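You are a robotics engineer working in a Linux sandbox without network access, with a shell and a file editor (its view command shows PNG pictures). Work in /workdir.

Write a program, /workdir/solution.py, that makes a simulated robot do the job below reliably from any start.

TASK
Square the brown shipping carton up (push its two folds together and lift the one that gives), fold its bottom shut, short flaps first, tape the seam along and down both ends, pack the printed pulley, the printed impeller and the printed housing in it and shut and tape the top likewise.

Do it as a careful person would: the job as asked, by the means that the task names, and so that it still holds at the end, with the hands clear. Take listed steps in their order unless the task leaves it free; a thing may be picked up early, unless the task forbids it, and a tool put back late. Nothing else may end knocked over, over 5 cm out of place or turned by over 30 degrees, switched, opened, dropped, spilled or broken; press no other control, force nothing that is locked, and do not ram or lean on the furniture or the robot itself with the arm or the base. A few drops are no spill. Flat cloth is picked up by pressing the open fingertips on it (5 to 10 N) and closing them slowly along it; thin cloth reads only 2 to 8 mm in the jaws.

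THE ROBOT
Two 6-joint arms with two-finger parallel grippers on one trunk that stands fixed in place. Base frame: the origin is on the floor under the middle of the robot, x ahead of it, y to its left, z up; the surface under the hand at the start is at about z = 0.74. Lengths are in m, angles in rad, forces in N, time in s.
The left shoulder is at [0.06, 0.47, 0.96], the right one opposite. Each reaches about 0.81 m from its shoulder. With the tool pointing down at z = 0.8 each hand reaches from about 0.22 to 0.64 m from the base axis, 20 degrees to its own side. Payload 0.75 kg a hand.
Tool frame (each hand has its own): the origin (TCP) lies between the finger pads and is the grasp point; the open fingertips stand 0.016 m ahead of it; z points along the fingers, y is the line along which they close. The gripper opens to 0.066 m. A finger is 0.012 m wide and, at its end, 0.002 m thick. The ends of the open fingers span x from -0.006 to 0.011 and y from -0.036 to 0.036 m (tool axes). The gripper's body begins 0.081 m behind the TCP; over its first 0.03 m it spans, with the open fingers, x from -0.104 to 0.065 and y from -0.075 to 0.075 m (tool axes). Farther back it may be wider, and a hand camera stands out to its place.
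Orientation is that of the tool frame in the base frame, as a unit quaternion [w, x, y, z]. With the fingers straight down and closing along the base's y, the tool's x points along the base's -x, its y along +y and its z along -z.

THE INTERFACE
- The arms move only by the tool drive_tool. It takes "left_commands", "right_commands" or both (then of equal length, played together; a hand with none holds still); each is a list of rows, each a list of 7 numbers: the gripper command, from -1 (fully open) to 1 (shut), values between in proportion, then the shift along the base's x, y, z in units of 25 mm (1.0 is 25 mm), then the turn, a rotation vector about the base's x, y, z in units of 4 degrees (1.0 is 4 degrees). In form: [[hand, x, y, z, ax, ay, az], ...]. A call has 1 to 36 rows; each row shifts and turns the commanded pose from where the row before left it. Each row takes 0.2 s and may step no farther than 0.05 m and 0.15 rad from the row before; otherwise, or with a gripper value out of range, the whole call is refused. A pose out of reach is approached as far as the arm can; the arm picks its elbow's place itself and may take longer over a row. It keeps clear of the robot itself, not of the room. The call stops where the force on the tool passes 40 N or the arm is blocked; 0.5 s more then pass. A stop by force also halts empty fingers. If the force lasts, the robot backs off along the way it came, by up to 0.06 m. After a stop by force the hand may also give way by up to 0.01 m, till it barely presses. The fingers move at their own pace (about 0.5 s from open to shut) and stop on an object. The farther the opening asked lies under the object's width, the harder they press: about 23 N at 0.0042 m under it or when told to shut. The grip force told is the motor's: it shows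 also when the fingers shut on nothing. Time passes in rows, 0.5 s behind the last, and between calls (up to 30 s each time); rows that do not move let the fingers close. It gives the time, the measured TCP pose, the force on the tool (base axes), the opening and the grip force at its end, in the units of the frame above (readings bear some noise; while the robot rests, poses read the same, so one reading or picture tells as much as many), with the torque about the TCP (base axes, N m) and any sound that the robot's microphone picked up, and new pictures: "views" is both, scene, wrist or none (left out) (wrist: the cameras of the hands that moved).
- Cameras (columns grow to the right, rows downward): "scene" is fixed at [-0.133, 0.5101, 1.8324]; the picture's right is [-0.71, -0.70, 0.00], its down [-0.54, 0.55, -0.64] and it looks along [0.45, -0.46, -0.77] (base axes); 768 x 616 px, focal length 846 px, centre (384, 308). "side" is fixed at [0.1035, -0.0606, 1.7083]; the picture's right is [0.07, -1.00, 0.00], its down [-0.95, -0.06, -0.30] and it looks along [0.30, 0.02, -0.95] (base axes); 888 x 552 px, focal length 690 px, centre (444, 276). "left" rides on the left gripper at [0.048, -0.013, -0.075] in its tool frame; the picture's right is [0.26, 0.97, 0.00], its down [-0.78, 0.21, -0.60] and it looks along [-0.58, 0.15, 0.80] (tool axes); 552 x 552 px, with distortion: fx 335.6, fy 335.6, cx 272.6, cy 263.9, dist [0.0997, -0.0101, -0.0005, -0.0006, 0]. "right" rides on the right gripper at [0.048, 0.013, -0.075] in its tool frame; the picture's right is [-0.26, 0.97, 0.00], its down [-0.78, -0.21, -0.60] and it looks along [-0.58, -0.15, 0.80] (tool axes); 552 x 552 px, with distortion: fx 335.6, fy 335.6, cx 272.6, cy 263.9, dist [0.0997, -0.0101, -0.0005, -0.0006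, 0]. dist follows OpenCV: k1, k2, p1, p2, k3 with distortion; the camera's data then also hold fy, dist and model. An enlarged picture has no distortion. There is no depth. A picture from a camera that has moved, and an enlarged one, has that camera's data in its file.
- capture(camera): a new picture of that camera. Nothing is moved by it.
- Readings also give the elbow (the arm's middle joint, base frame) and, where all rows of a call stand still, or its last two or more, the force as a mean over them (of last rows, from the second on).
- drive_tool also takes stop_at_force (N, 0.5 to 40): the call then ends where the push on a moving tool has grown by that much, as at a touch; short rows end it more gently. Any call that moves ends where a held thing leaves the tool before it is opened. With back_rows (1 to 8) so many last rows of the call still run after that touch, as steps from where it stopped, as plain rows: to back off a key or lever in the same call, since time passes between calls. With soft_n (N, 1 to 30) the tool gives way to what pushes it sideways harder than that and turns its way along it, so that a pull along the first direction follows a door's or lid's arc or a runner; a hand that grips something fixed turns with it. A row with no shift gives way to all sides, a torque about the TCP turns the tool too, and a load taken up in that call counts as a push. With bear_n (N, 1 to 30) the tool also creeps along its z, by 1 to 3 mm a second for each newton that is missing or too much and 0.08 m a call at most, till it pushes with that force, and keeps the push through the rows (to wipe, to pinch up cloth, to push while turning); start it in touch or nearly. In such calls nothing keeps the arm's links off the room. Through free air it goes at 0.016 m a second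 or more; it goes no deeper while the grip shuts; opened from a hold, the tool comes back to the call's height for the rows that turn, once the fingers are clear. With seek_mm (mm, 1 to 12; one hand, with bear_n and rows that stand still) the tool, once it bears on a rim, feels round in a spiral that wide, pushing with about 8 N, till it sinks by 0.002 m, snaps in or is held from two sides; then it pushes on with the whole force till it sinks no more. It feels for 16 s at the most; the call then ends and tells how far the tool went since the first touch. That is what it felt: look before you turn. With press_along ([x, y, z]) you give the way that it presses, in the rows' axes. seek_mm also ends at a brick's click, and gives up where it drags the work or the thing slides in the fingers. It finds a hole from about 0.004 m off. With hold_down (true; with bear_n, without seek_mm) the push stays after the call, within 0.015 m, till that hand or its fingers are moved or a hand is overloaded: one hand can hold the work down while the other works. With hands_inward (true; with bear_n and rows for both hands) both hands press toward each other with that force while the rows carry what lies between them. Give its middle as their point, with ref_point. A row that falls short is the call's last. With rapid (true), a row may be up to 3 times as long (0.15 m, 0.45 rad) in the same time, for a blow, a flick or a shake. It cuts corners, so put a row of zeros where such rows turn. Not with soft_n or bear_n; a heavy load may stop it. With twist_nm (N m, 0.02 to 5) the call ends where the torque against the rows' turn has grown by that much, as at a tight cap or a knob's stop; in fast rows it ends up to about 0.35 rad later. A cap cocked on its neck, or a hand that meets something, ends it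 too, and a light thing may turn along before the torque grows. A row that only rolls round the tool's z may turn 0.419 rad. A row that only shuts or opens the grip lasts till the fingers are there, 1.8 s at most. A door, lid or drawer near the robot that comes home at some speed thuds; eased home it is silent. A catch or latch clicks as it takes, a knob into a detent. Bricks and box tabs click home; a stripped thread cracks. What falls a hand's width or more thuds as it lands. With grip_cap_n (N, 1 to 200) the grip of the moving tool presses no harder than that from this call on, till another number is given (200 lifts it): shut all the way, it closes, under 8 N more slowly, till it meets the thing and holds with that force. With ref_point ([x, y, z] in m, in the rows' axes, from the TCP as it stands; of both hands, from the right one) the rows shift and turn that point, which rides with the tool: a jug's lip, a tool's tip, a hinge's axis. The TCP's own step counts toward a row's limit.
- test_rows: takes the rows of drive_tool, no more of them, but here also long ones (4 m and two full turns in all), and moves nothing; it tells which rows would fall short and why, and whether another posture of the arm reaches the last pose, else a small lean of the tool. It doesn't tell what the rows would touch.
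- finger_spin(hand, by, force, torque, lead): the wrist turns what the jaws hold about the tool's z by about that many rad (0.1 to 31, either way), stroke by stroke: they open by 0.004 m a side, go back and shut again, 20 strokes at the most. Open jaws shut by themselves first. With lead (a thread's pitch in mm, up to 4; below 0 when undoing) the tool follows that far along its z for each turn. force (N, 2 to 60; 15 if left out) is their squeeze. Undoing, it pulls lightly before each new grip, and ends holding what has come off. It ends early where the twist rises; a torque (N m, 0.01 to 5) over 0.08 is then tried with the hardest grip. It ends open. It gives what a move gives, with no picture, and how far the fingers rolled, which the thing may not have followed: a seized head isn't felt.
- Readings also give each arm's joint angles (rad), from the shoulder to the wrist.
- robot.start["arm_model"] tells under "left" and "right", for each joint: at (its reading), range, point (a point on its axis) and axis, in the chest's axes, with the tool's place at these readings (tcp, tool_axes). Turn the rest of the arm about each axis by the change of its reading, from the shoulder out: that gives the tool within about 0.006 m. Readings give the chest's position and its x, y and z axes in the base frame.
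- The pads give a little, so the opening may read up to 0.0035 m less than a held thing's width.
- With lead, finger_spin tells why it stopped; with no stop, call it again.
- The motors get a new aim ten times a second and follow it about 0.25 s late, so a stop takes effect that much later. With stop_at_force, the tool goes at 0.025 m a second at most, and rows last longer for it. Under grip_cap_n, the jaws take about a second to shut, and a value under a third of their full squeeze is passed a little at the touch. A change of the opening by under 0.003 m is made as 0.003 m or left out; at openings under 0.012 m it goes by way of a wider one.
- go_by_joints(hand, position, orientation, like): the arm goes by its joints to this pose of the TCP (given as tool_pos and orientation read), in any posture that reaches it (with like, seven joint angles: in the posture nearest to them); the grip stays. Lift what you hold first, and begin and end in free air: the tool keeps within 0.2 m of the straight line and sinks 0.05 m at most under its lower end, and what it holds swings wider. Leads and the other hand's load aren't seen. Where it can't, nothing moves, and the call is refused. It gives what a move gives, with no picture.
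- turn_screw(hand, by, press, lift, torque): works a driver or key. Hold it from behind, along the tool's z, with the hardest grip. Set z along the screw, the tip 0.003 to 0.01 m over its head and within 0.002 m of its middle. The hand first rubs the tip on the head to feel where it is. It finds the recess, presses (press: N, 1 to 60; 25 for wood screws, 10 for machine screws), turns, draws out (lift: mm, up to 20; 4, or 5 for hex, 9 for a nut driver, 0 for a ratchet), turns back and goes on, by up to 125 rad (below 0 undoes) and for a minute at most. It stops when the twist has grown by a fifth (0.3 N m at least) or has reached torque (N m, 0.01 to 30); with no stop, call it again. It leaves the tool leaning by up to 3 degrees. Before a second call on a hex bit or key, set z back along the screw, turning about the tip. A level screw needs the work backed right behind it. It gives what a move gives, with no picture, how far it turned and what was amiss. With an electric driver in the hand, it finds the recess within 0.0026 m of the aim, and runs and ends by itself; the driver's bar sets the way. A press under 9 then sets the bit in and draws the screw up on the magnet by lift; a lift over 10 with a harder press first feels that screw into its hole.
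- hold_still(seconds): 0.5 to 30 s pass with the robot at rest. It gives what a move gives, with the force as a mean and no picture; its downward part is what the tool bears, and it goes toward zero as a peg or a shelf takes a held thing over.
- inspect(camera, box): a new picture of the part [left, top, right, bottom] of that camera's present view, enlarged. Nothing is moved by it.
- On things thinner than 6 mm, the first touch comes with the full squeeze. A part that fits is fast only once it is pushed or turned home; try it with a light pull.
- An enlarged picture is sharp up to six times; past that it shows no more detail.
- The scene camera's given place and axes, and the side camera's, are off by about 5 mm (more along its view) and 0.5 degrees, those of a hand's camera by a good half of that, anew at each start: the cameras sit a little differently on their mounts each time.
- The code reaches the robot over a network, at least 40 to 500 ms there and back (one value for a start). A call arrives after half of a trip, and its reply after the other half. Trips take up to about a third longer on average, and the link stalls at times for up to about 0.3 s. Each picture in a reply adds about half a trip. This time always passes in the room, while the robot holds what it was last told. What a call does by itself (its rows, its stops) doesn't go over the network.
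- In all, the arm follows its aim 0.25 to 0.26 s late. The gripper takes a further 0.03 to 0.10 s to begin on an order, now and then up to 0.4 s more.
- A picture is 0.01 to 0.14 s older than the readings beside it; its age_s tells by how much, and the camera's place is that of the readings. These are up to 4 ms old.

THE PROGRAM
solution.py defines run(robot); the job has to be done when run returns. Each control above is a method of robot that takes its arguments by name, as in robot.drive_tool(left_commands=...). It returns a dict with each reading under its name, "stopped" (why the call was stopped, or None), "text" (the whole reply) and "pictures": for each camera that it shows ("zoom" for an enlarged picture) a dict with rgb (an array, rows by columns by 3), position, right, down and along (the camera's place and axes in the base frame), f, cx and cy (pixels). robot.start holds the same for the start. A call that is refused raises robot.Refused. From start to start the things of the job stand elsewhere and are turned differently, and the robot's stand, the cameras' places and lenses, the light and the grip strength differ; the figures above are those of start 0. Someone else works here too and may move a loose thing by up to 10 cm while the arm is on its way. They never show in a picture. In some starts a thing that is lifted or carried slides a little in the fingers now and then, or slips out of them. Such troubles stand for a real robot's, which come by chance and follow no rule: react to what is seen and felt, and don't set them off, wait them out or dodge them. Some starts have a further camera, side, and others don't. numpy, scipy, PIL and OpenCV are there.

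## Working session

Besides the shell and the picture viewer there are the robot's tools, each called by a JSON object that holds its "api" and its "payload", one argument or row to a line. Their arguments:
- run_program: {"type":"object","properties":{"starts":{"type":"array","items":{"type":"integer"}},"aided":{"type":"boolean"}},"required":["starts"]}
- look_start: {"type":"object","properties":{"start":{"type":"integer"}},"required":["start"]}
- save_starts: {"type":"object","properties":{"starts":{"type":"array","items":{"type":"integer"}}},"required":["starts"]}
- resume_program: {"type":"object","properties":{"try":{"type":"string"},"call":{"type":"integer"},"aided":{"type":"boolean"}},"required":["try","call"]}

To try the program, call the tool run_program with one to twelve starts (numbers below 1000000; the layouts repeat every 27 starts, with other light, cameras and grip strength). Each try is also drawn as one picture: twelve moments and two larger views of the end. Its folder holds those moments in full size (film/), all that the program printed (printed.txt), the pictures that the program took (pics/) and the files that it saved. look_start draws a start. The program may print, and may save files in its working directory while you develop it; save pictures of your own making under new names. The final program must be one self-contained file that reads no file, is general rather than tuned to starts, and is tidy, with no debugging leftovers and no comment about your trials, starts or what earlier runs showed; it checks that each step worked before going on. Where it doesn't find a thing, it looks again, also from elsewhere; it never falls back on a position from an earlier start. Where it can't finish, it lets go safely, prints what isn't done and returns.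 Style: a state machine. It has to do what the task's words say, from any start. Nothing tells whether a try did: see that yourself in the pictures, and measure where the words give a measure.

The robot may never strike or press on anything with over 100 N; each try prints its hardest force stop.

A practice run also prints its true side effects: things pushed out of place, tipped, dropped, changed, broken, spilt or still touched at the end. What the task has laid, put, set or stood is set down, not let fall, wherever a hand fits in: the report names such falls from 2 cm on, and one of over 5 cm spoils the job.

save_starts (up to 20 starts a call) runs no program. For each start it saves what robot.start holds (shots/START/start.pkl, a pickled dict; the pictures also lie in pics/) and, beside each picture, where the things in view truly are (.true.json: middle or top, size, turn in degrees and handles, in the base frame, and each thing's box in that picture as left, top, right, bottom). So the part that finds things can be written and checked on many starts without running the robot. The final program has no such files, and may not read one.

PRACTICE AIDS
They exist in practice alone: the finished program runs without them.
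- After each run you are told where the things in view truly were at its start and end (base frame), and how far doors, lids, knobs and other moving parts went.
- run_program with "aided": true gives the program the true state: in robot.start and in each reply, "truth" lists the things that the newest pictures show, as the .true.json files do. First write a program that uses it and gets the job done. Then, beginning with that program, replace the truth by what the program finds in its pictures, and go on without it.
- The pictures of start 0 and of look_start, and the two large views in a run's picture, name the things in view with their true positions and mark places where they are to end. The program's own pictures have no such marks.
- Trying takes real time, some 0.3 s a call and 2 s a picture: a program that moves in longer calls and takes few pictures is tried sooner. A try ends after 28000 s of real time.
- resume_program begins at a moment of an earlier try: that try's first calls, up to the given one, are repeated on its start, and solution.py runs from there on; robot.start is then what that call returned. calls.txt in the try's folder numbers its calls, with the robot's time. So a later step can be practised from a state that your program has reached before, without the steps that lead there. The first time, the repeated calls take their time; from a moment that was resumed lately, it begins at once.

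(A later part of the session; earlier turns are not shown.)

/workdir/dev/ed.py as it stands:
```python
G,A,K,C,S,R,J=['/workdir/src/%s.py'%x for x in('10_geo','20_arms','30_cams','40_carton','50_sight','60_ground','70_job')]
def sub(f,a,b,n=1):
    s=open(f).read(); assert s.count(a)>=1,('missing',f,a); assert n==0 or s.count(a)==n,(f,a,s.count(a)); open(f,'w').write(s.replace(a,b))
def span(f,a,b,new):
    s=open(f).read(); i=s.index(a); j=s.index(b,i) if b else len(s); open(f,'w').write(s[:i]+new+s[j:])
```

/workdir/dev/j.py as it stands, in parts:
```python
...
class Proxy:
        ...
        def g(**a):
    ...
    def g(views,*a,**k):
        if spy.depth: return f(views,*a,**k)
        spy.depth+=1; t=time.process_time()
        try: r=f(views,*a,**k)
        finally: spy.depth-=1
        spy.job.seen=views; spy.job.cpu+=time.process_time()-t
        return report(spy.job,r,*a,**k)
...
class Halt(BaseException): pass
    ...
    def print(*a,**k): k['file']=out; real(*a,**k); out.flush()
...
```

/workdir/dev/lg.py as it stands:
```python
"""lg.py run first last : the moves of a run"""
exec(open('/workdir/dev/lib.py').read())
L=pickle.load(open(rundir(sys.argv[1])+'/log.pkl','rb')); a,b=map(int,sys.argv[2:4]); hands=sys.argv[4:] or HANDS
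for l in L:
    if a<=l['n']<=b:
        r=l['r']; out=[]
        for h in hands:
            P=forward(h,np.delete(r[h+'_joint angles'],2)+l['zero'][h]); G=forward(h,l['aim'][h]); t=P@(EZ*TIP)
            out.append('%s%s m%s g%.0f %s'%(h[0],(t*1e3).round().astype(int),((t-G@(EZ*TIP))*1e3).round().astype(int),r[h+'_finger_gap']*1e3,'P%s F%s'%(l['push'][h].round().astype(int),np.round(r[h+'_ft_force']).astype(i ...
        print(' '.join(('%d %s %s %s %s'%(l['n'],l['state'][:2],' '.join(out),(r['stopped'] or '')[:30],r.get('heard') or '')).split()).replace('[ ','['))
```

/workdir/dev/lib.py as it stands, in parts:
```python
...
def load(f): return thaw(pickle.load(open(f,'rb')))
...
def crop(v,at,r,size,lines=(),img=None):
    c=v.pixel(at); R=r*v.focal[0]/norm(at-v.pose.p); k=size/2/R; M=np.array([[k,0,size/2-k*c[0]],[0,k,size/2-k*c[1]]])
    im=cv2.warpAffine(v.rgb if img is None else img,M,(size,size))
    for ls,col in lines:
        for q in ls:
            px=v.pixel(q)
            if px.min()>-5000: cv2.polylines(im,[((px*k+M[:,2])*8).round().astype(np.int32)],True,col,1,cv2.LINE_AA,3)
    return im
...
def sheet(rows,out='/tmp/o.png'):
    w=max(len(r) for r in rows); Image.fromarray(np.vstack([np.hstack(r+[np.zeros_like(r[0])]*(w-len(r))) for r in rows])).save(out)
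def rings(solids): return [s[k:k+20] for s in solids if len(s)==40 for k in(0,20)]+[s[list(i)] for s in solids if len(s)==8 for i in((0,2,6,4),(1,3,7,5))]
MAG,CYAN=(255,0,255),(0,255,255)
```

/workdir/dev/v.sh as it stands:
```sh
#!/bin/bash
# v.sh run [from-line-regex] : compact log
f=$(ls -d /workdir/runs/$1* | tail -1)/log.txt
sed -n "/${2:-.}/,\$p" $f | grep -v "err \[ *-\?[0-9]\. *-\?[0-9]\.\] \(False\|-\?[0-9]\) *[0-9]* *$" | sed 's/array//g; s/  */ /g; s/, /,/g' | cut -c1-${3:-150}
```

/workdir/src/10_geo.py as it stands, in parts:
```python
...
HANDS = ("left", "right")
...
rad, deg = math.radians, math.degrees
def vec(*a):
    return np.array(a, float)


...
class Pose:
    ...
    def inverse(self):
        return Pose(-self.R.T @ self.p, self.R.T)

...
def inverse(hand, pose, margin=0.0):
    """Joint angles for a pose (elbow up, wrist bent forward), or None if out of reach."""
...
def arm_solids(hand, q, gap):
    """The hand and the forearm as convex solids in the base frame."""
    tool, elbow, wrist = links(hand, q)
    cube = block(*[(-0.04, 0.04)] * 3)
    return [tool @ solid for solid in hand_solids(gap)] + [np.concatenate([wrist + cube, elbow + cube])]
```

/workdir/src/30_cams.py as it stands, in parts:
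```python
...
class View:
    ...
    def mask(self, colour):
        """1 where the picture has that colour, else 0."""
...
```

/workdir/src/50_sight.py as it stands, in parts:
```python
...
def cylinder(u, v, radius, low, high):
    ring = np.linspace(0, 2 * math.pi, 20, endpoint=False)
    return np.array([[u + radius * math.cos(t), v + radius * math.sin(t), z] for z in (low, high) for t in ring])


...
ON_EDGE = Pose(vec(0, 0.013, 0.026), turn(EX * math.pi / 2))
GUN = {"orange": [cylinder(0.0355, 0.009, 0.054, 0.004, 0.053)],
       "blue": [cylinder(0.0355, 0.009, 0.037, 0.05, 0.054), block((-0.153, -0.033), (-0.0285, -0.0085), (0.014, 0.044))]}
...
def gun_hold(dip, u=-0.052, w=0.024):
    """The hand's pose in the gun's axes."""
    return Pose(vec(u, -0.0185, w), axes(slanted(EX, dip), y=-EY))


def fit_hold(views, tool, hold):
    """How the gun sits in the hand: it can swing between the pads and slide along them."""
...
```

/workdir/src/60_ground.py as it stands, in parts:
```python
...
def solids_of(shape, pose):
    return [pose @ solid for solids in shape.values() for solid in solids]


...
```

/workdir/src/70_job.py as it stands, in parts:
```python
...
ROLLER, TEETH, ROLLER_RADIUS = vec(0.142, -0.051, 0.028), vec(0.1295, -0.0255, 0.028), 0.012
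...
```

View /tmp/o.png

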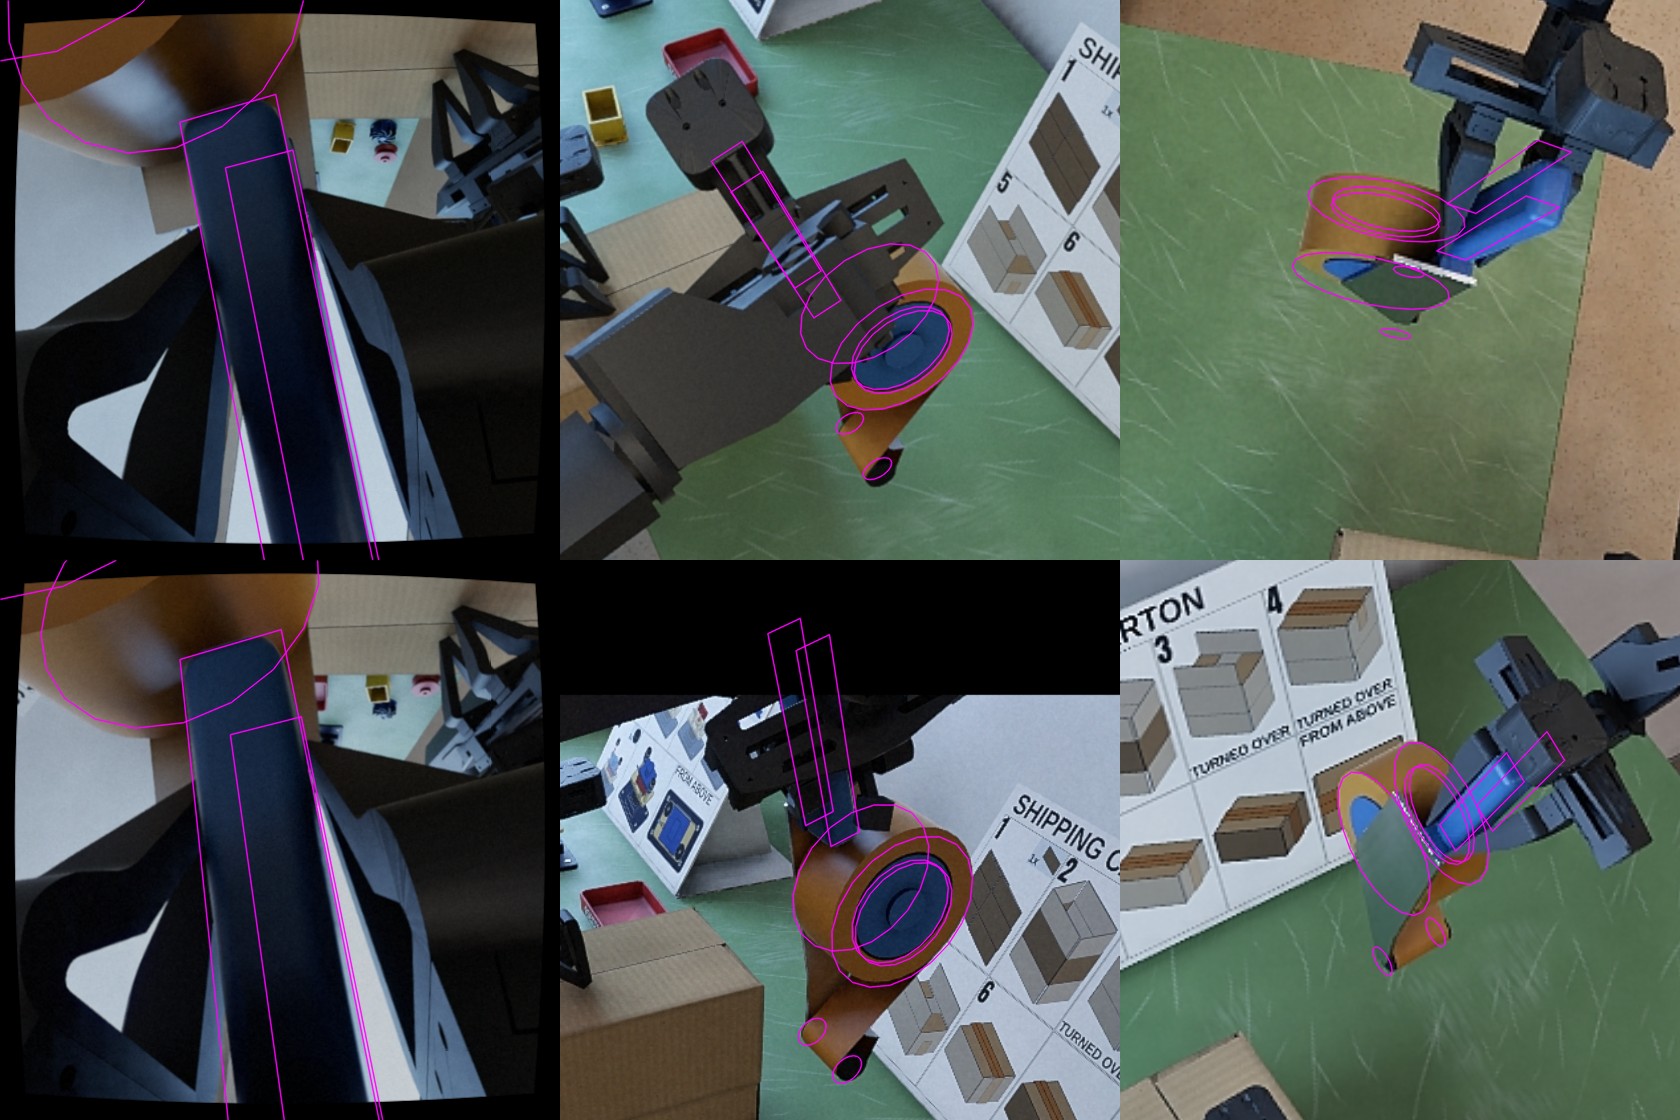

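```bash
cd /workdir; export OMP_NUM_THREADS=1; cat > /tmp/e.py <<'E'
exec(open('/workdir/dev/ed.py').read())
sub(S,'''GUN = {"orange": [cylinder(0.0355, 0.009, 0.054, 0.004, 0.053)],''','''TAPE_RUN = np.array([[u, v, z] for u, v in ((0.081, 0.0376), (0.1318, -0.0574), (0.138, -0.063)) for z in (0.004, 0.053)])
GUN = {"orange": [cylinder(0.0355, 0.009, 0.054, 0.004, 0.053), TAPE_RUN],''')
E
python /tmp/e.py; cat > /tmp/k2.py <<'E'
exec(open('/workdir/dev/lib.py').read())
rows=[]
for f in sorted(glob.glob('/workdir/runs/*/hold_*.pkl')):
    d=load(f); tool,h0=d['args']; t=d['TR'].get('blue tape gun')
    for v in d['views']:
        if not hasattr(v,'robot'): v.edge=.2; v.robot=[s for h in HANDS for s in arm_solids(h,inverse(h,d['hands'][h]),.02)]
    print(f[14:],'true',t['handles'],t['tilt'])
    for name,V in(('all',d['views']),('fixed',d['views'][1:]),('scene',d['views'][1:2]),('side',d['views'][2:])):
        h=fit_hold(V,tool,gun_hold(44)); g=tool@h.inverse()
        print('  ',name,'dip %.1f'%deg(math.asin(-h.R[2,2])),(h.p*1e3).round(),'handle err',((g@vec(-.093,-.0185,.029)-t['handles'][0])*1e3).round(),'tilt %.1f'%deg(math.acos(g.R[2,2])),'roller',(g@ROLLER*1e3).round())
        if name=='fixed':
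            sol=solids_of(GUN,g)+[g@cylinder(.142,-.051,.012,.004,.053)]
            rows.append([crop(v,g.p,.19,420,[(rings(sol),MAG)],img) for v in V for img in (None,(np.dstack([v.mask('orange'),v.mask('table')*.4,v.mask('blue')])*255).astype(np.uint8))])
sheet(rows)
E
python /tmp/k2.py
```

```text
049_start15/hold_245.pkl true [[0.432, -0.242, 1.185]] 91
   all dip 39.0 [-54. -18.  13.] handle err [  2. -12.  -5.] tilt 93.2 roller [ 470. -238.  946.]
   fixed dip 42.0 [-53. -18.  17.] handle err [ 2. -6. -3.] tilt 90.3 roller [ 470. -244.  947.]
   scene dip 42.0 [-53. -18.  17.] handle err [ 2. -6. -3.] tilt 90.3 roller [ 470. -244.  947.]
   side dip 48.0 [-54. -18.  24.] handle err [ 1.  5. -4.] tilt 84.6 roller [ 470. -258.  948.]
049_start15/hold_329.pkl true [[0.422, -0.238, 1.182]] 91
   all dip 39.0 [-54. -18.  13.] handle err [  1. -12.  -5.] tilt 93.3 roller [ 459. -233.  943.]
   fixed dip 42.0 [-53. -18.  17.] handle err [ 1. -6. -3.] tilt 90.4 roller [ 459. -239.  945.]
   scene dip 40.0 [-52. -18.  14.] handle err [  1. -11.  -3.] tilt 92.4 roller [ 458. -236.  945.]
   side dip 48.0 [-48. -18.  27.] handle err [-1.  8.  2.] tilt 84.7 roller [ 457. -250.  950.]
050_start125/hold_281.pkl true [[0.424, -0.246, 1.185]] 77
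   all dip 51.5 [-60. -18.  20.] handle err [ 3. -7. -6.] tilt 81.3 roller [ 464. -288.  947.]
   fixed dip 56.0 [-52. -18.  23.] handle err [ 0. -0.  1.] tilt 77.0 roller [ 462. -299.  958.]
   scene dip 55.5 [-57. -18.  27.] handle err [ 2.  2. -5.] tilt 77.5 roller [ 463. -295.  951.]
   side dip 59.5 [-53. -18.  23.] handle err [ 1.  2. -0.] tilt 73.7 roller [ 461. -311.  960.]
```

View /tmp/o.png

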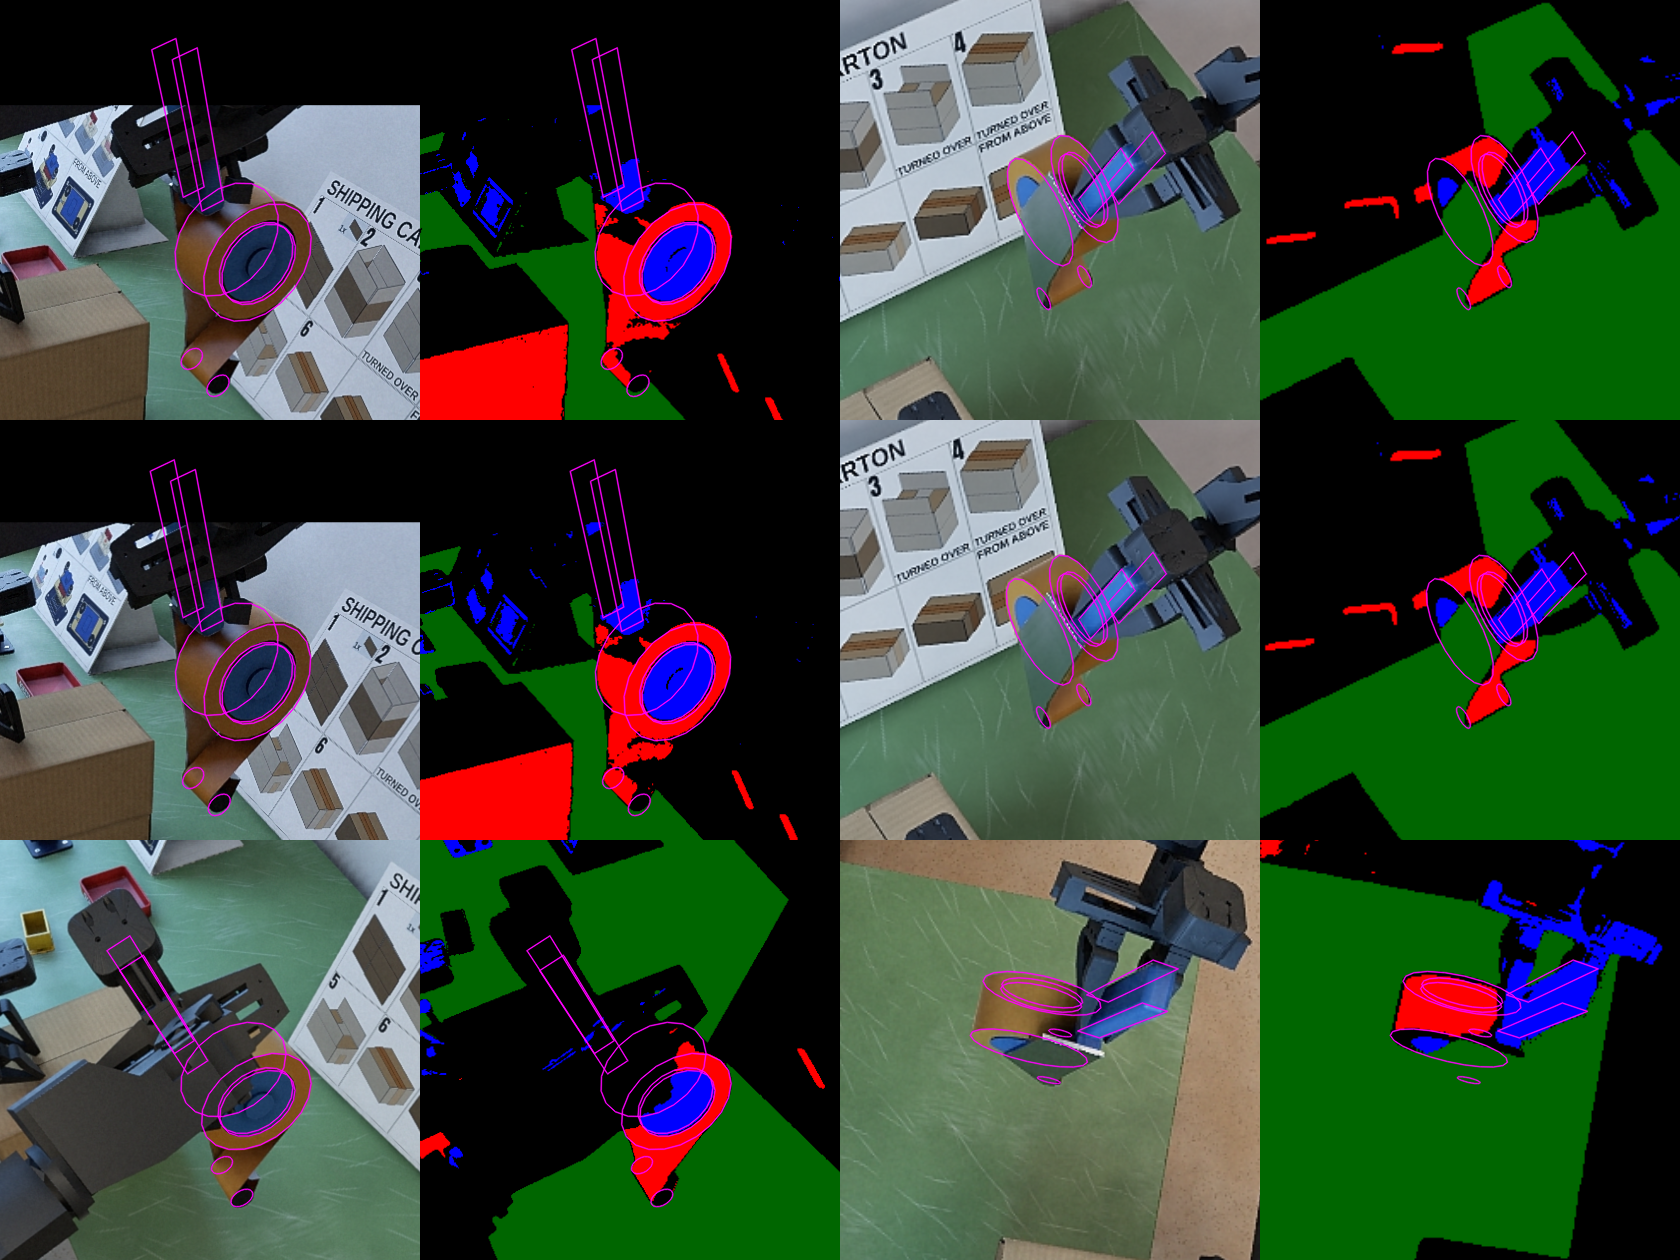

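```bash
cd /workdir; export OMP_NUM_THREADS=1; dev/v.sh 050_start125 take_gun 170 | head -14; F=1 python dev/lg.py 050_start125 282 345 | cut -c1-125
```

```text
>take_gun #261 t=419
 gun #265 (([ 498.,-453.]),4.6) | true ([0.492,-0.454,0.769],5.0,0)
 gun #270 (([ 495.,-454.]),4.6) | true ([0.492,-0.454,0.769],5.0,0)
 hold #281 dip 51.5 [-60. -18.5 19.7]
>tape_far_wall #282 t=460
>tape_seam #298 t=482
>tape_near_wall #318 t=512
>cut #325 t=523
cut: the tape does not part
>return_gun #341 t=543
 gun #351 (([ 504.,-449.]),10.4) | true ([0.499,-0.451,0.769],10.0,0)
 find #356 BOT(418,-41) y11 sq88 f[80,90,82,90] | true BOT(421,-43) y11 sq88 f[90,90,90,90] d15 
>turn #356 t=574
turn: no flap is within reach
282 ta l[340 -43 922] m[-2 -1 -1] g36 P[0 0 -16] F[1 0 22] r[467 -14 1088] m[2 -1 -1] g22 P[0 0 0] F[-12 -8 -8]
283 ta l[340 -43 923] m[-2 -1 0] g36 P[0 0 -16] F[1 -1 22] r[482 -13 1046] m[0 0 0] g22 P[0 0 0] F[-12 -6 -6]
284 ta l[339 -43 923] m[-3 -1 0] g36 P[0 0 -16] F[0 0 22] r[470 -16 1041] m[6 -3 -6] g22 P[-5 0 0] F[21 7 -3]
285 ta l[336 -44 923] m[-6 -2 0] g36 P[0 0 -16] F[-1 1 24] r[467 -17 1045] m[6 -5 -5] g23 P[-5 0 1] F[16 3 -8]
286 ta l[335 -45 924] m[-7 -2 1] g36 P[0 0 -16] F[0 0 24] r[462 -13 1061] m[5 -2 -2] g23 P[-5 0 1] F[10 0 -11]
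287 ta l[335 -45 924] m[-7 -2 1] g36 P[0 0 -16] F[0 -1 24] r[456 -14 1073] m[3 1 -1] g23 P[-5 0 1] F[9 1 -10]
288 ta l[335 -45 924] m[-7 -2 1] g36 P[0 0 -16] F[0 1 22] r[449 -14 1085] m[0 3 1] g23 P[-5 0 1] F[10 2 -11] rip
289 ta l[335 -45 924] m[-7 -2 1] g36 P[0 0 -16] F[0 0 23] r[447 -16 1097] m[-1 4 1] g24 P[-5 0 1] F[12 4 -7]
290 ta l[339 -43 923] m[-2 -1 0] g36 P[0 0 -16] F[2 -1 21] r[467 -19 1095] m[0 1 -1] g22 P[0 0 0] F[-13 -7 -9]
291 ta l[339 -43 923] m[-2 -1 0] g36 P[0 0 -16] F[1 0 21] r[482 -14 1045] m[0 -1 -1] g22 P[0 0 0] F[0 1 0] snap
292 ta l[339 -43 923] m[-3 -1 0] g36 P[0 0 -16] F[0 0 23] r[468 -14 1044] m[4 -1 -3] g23 P[-6 0 0] F[17 5 -5]
293 ta l[336 -45 924] m[-6 -2 1] g36 P[0 0 -16] F[0 2 25] r[463 -16 1046] m[5 -2 -3] g23 P[-6 0 1] F[22 8 -2]
294 ta l[329 -48 925] m[-13 -5 2] g36 P[0 0 -16] F[-2 1 25] r[458 -19 1056] m[6 -3 -6] g23 P[-6 0 1] F[14 2 -10]
295 ta l[329 -48 925] m[-13 -5 2] g36 P[0 0 -16] F[-2 0 24] r[451 -13 1075] m[2 2 -1] g23 P[-6 0 1] F[11 0 -10]
296 ta l[329 -48 925] m[-13 -5 2] g36 P[0 0 -16] F[-2 0 24] r[447 -14 1086] m[-2 4 0] g23 P[-6 0 1] F[9 1 -11] rip
297 ta l[330 -47 925] m[-12 -5 2] g36 P[0 0 -16] F[-2 0 23] r[445 -16 1098] m[-3 6 1] g24 P[-6 0 1] F[10 1 -11] rip
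298 ta l[339 -43 923] m[-3 -1 0] g36 P[0 0 -16] F[1 -1 22] r[443 -12 1133] m[1 2 -1] g22 P[0 0 2] F[2 0 -9]
299 ta l[339 -43 923] m[-3 -1 0] g36 P[0 0 -16] F[1 0 21] r[437 -14 1137] m[-1 1 -1] g22 P[0 0 0] F[-13 -8 -11]
300 ta l[339 -43 923] m[-3 -1 0] g36 P[0 0 -16] F[1 -1 21] r[444 -14 1123] m[0 1 -3] g22 P[0 0 -7] F[-2 -1 2] rip
301 ta l[339 -43 922] m[-3 0 -1] g36 P[0 0 -16] F[2 -1 21] r[442 -13 1123] m[0 1 -1] g22 P[-1 0 -7] F[9 6 8] rip
302 ta l[339 -43 922] m[-3 0 -1] g36 P[0 0 -16] F[2 0 22] r[433 -13 1124] m[-4 2 -1] g22 P[-1 0 -7] F[-8 -5 -1]
303 ta l[339 -43 922] m[-3 0 -1] g36 P[0 0 -16] F[2 0 21] r[429 -13 1123] m[-3 3 -1] g22 P[-1 0 -7] F[-8 -6 -2] rip
304 ta l[339 -44 923] m[-3 -1 0] g36 P[0 0 0] F[-3 7 4] r[428 -14 1124] m[-3 2 -1] g22 P[-1 0 -7] F[-7 -5 -1]
305 ta l[332 -22 951] m[0 1 -2] g36 P[0 0 0] F[4 -13 0] r[428 -13 1125] m[-3 2 0] g22 P[-1 0 -7] F[-2 -3 3]
306 ta l[362 30 949] m[0 0 -1] g66 P[0 0 0] F[-7 6 0] r[428 -13 1124] m[-3 3 0] g22 P[-1 0 -7] F[-2 -1 3]
307 ta l[366 21 925] m[4 1 0] g66 P[0 0 0] F[2 0 4] r[428 -13 1124] m[-3 3 0] g22 P[-1 0 -7] F[-3 -1 2]
308 ta l[364 21 924] m[2 1 0] g66 P[0 0 -14] F[2 -2 17] r[428 -13 1124] m[-3 3 0] g22 P[-1 0 -7] F[-2 -2 2]
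309 ta l[364 21 924] m[2 1 0] g66 P[0 0 -14] F[3 -2 18] r[409 -14 1124] m[-3 2 0] g22 P[-1 0 -7] F[11 7 8] rip
310 ta l[364 21 924] m[2 1 0] g66 P[0 0 -14] F[1 -2 18] r[391 -16 1125] m[-2 1 1] g22 P[-1 0 -7] F[8 6 7] rip
311 ta l[364 22 923] m[2 1 -1] g66 P[0 0 -14] F[2 -1 17] r[370 -16 1124] m[-2 2 0] g22 P[-1 0 -7] F[9 5 7] rip
312 ta l[364 22 923] m[2 1 -1] g66 P[0 0 -14] F[2 -2 19] r[348 -17 1125] m[-3 2 1] g22 P[-1 0 -7] F[8 6 6] rip
313 ta l[364 22 923] m[2 1 -1] g66 P[0 0 -14] F[2 -2 18] r[328 -19 1125] m[-4 1 0] g22 P[-1 0 -7] F[7 5 6] rip
314 ta l[364 22 923] m[2 2 -1] g66 P[0 0 -14] F[2 0 18] r[309 -18 1124] m[-3 1 0] g22 P[-1 0 -7] F[7 6 6] rip
315 ta l[364 22 923] m[2 2 -1] g66 P[0 0 -14] F[1 -1 18] r[287 -20 1125] m[-5 0 1] g22 P[-1 0 -7] F[6 6 6] rip
316 ta l[364 22 923] m[2 2 -1] g66 P[0 0 -14] F[2 0 18] r[269 -20 1124] m[-4 0 -1] g22 P[-1 0 -7] F[6 5 5] rip
317 ta l[364 22 923] m[2 2 -1] g66 P[0 0 -14] F[2 0 18] r[266 -18 1125] m[0 2 0] g22 P[0 0 0] F[8 8 0]
318 ta l[364 22 923] m[2 2 -1] g66 P[0 0 -14] F[2 0 18] r[152 -22 1123] m[0 3 -1] g22 P[0 0 0] F[3 10 -2]
319 ta l[364 22 923] m[2 2 -1] g66 P[0 0 -14] F[0 -1 19] r[80 -25 1040] m[1 2 0] g22 P[0 0 0] F[1 0 0]
320 ta l[364 22 924] m[2 2 0] g66 P[0 0 -14] F[2 -1 17] r[97 -25 1041] m[2 2 2] g22 P[5 0 0] F[-6 5 -9] rip
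321 ta l[364 22 924] m[2 2 0] g66 P[0 0 -14] F[0 -1 17] r[104 -27 1034] m[3 1 2] g23 P[5 0 -1] F[-6 0 1] rip
322 ta l[364 22 924] m[2 2 0] g66 P[0 0 -14] F[1 0 18] r[107 -25 1020] m[0 2 0] g23 P[5 0 -1] F[-8 0 1] rip
323 ta l[364 22 924] m[2 2 0] g66 P[0 0 -14] F[1 0 18] r[110 -26 1011] m[0 1 0] g23 P[5 0 -1] F[-7 0 1]
324 ta l[364 22 924] m[2 2 0] g66 P[0 0 -14] F[1 -1 18] r[112 -25 999] m[0 1 -1] g24 P[5 0 -1] F[-5 0 1]
325 ta l[364 22 924] m[2 2 0] g66 P[0 0 -14] F[1 -1 18] r[112 -26 990] m[0 0 0] g24 P[5 0 -1] F[-7 1 0]
326 cu l[364 22 924] m[2 2 0] g66 P[0 0 -14] F[1 0 17] r[128 -23 1004] m[-2 1 -2] g24 P[4 0 -2] F[-5 1 -12]
327 cu l[364 22 924] m[2 2 0] g66 P[0 0 -14] F[1 -2 17] r[137 -21 1019] m[-3 4 2] g24 P[4 0 -2] F[-6 1 -9]
328 cu l[364 22 924] m[2 2 0] g66 P[0 0 -14] F[1 -1 17] r[148 -20 1030] m[-4 4 2] g24 P[4 0 -2] F[-7 0 -8]
329 cu l[364 22 924] m[2 2 0] g66 P[0 0 -14] F[0 -2 17] r[159 -19 1041] m[-5 4 5] g24 P[4 0 -2] F[-7 2 -5]
330 cu l[364 22 924] m[2 2 0] g66 P[0 0 -14] F[0 0 17] r[174 -18 1052] m[-5 5 7] g24 P[4 0 -2] F[-6 1 -4]
331 cu l[364 22 924] m[2 2 0] g66 P[0 0 -14] F[0 -1 16] r[186 -16 1060] m[-6 6 8] g24 P[4 0 -2] F[-10 -5 0]
332 cu l[364 22 924] m[2 2 0] g66 P[0 0 -14] F[2 0 17] r[200 -16 1065] m[-7 6 8] g24 P[4 0 -2] F[-12 -4 0]
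333 cu l[364 22 924] m[2 2 0] g66 P[0 0 -14] F[2 0 17] r[203 -17 1064] m[-4 5 6] g24 P[0 0 0] F[-5 -3 -1]
334 cu l[364 22 924] m[2 2 0] g66 P[0 0 -14] F[1 -1 18] r[195 -39 1079] m[1 1 -3] g23 P[0 0 0] F[5 9 -3] snap
335 cu l[364 22 924] m[2 2 0] g66 P[0 0 -14] F[0 -1 18] r[195 -39 1080] m[1 1 -2] g23 P[0 0 0] F[4 8 -4]
336 cu l[364 22 924] m[2 2 0] g66 P[0 0 -14] F[1 -1 17] r[195 -39 1079] m[0 1 -3] g23 P[0 0 0] F[2 1 -6]
337 cu l[365 20 925] m[3 0 0] g66 P[0 0 0] F[-2 2 4] r[195 -39 1079] m[0 1 -3] g23 P[0 0 0] F[1 1 -7]
338 cu l[364 20 925] m[3 0 0] g66 P[0 0 0] F[-1 3 3] r[195 -39 1079] m[0 1 -3] g23 P[0 0 0] F[0 1 -6]
339 cu l[362 44 942] m[-2 1 -3] g66 P[0 0 0] F[7 -8 -3] r[195 -39 1079] m[0 1 -3] g23 P[0 0 0] F[1 1 -5]
340 cu l[364 42 987] m[0 -1 -1] g66 P[0 0 0] F[-1 -1 -5] r[195 -39 1079] m[0 1 -3] g23 P[0 0 0] F[0 1 -5]
341 cu l[365 43 987] m[2 1 -2] g66 P[0 0 0] F[0 1 -2] r[194 -39 1080] m[0 1 -3] g23 P[0 0 0] F[-2 0 -4]
342 re l[365 44 986] m[2 1 -2] g66 P[0 0 0] F[0 1 -2] r[401 -422 1022] m[1 -2 -2] g22 P[0 0 0] F[-9 0 -8]
343 re l[365 43 988] m[1 0 -1] g66 P[0 0 0] F[0 1 -2] r[517 -464 987] m[0 -1 -1] g22 P[0 0 0] F[-13 1 -8]
344 re l[365 43 988] m[1 0 -1] g66 P[0 0 0] F[0 -1 -2] r[518 -463 911] m[1 0 -2] g22 P[0 0 0] F[1 -1 0]
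345 re l[365 43 988] m[2 0 0] g66 P[0 0 0] F[0 -1 -2] r[450 -476 749] m[-2 -1 0] g22 P[0 0 0] F[1 -2 4]
```

```bash
cd /workdir && wc -l src/*.py
```

```text
  192 src/10_geo.py
  227 src/20_arms.py
  246 src/30_cams.py
   84 src/40_carton.py
  235 src/50_sight.py
   74 src/60_ground.py
  878 src/70_job.py
 1936 total
```

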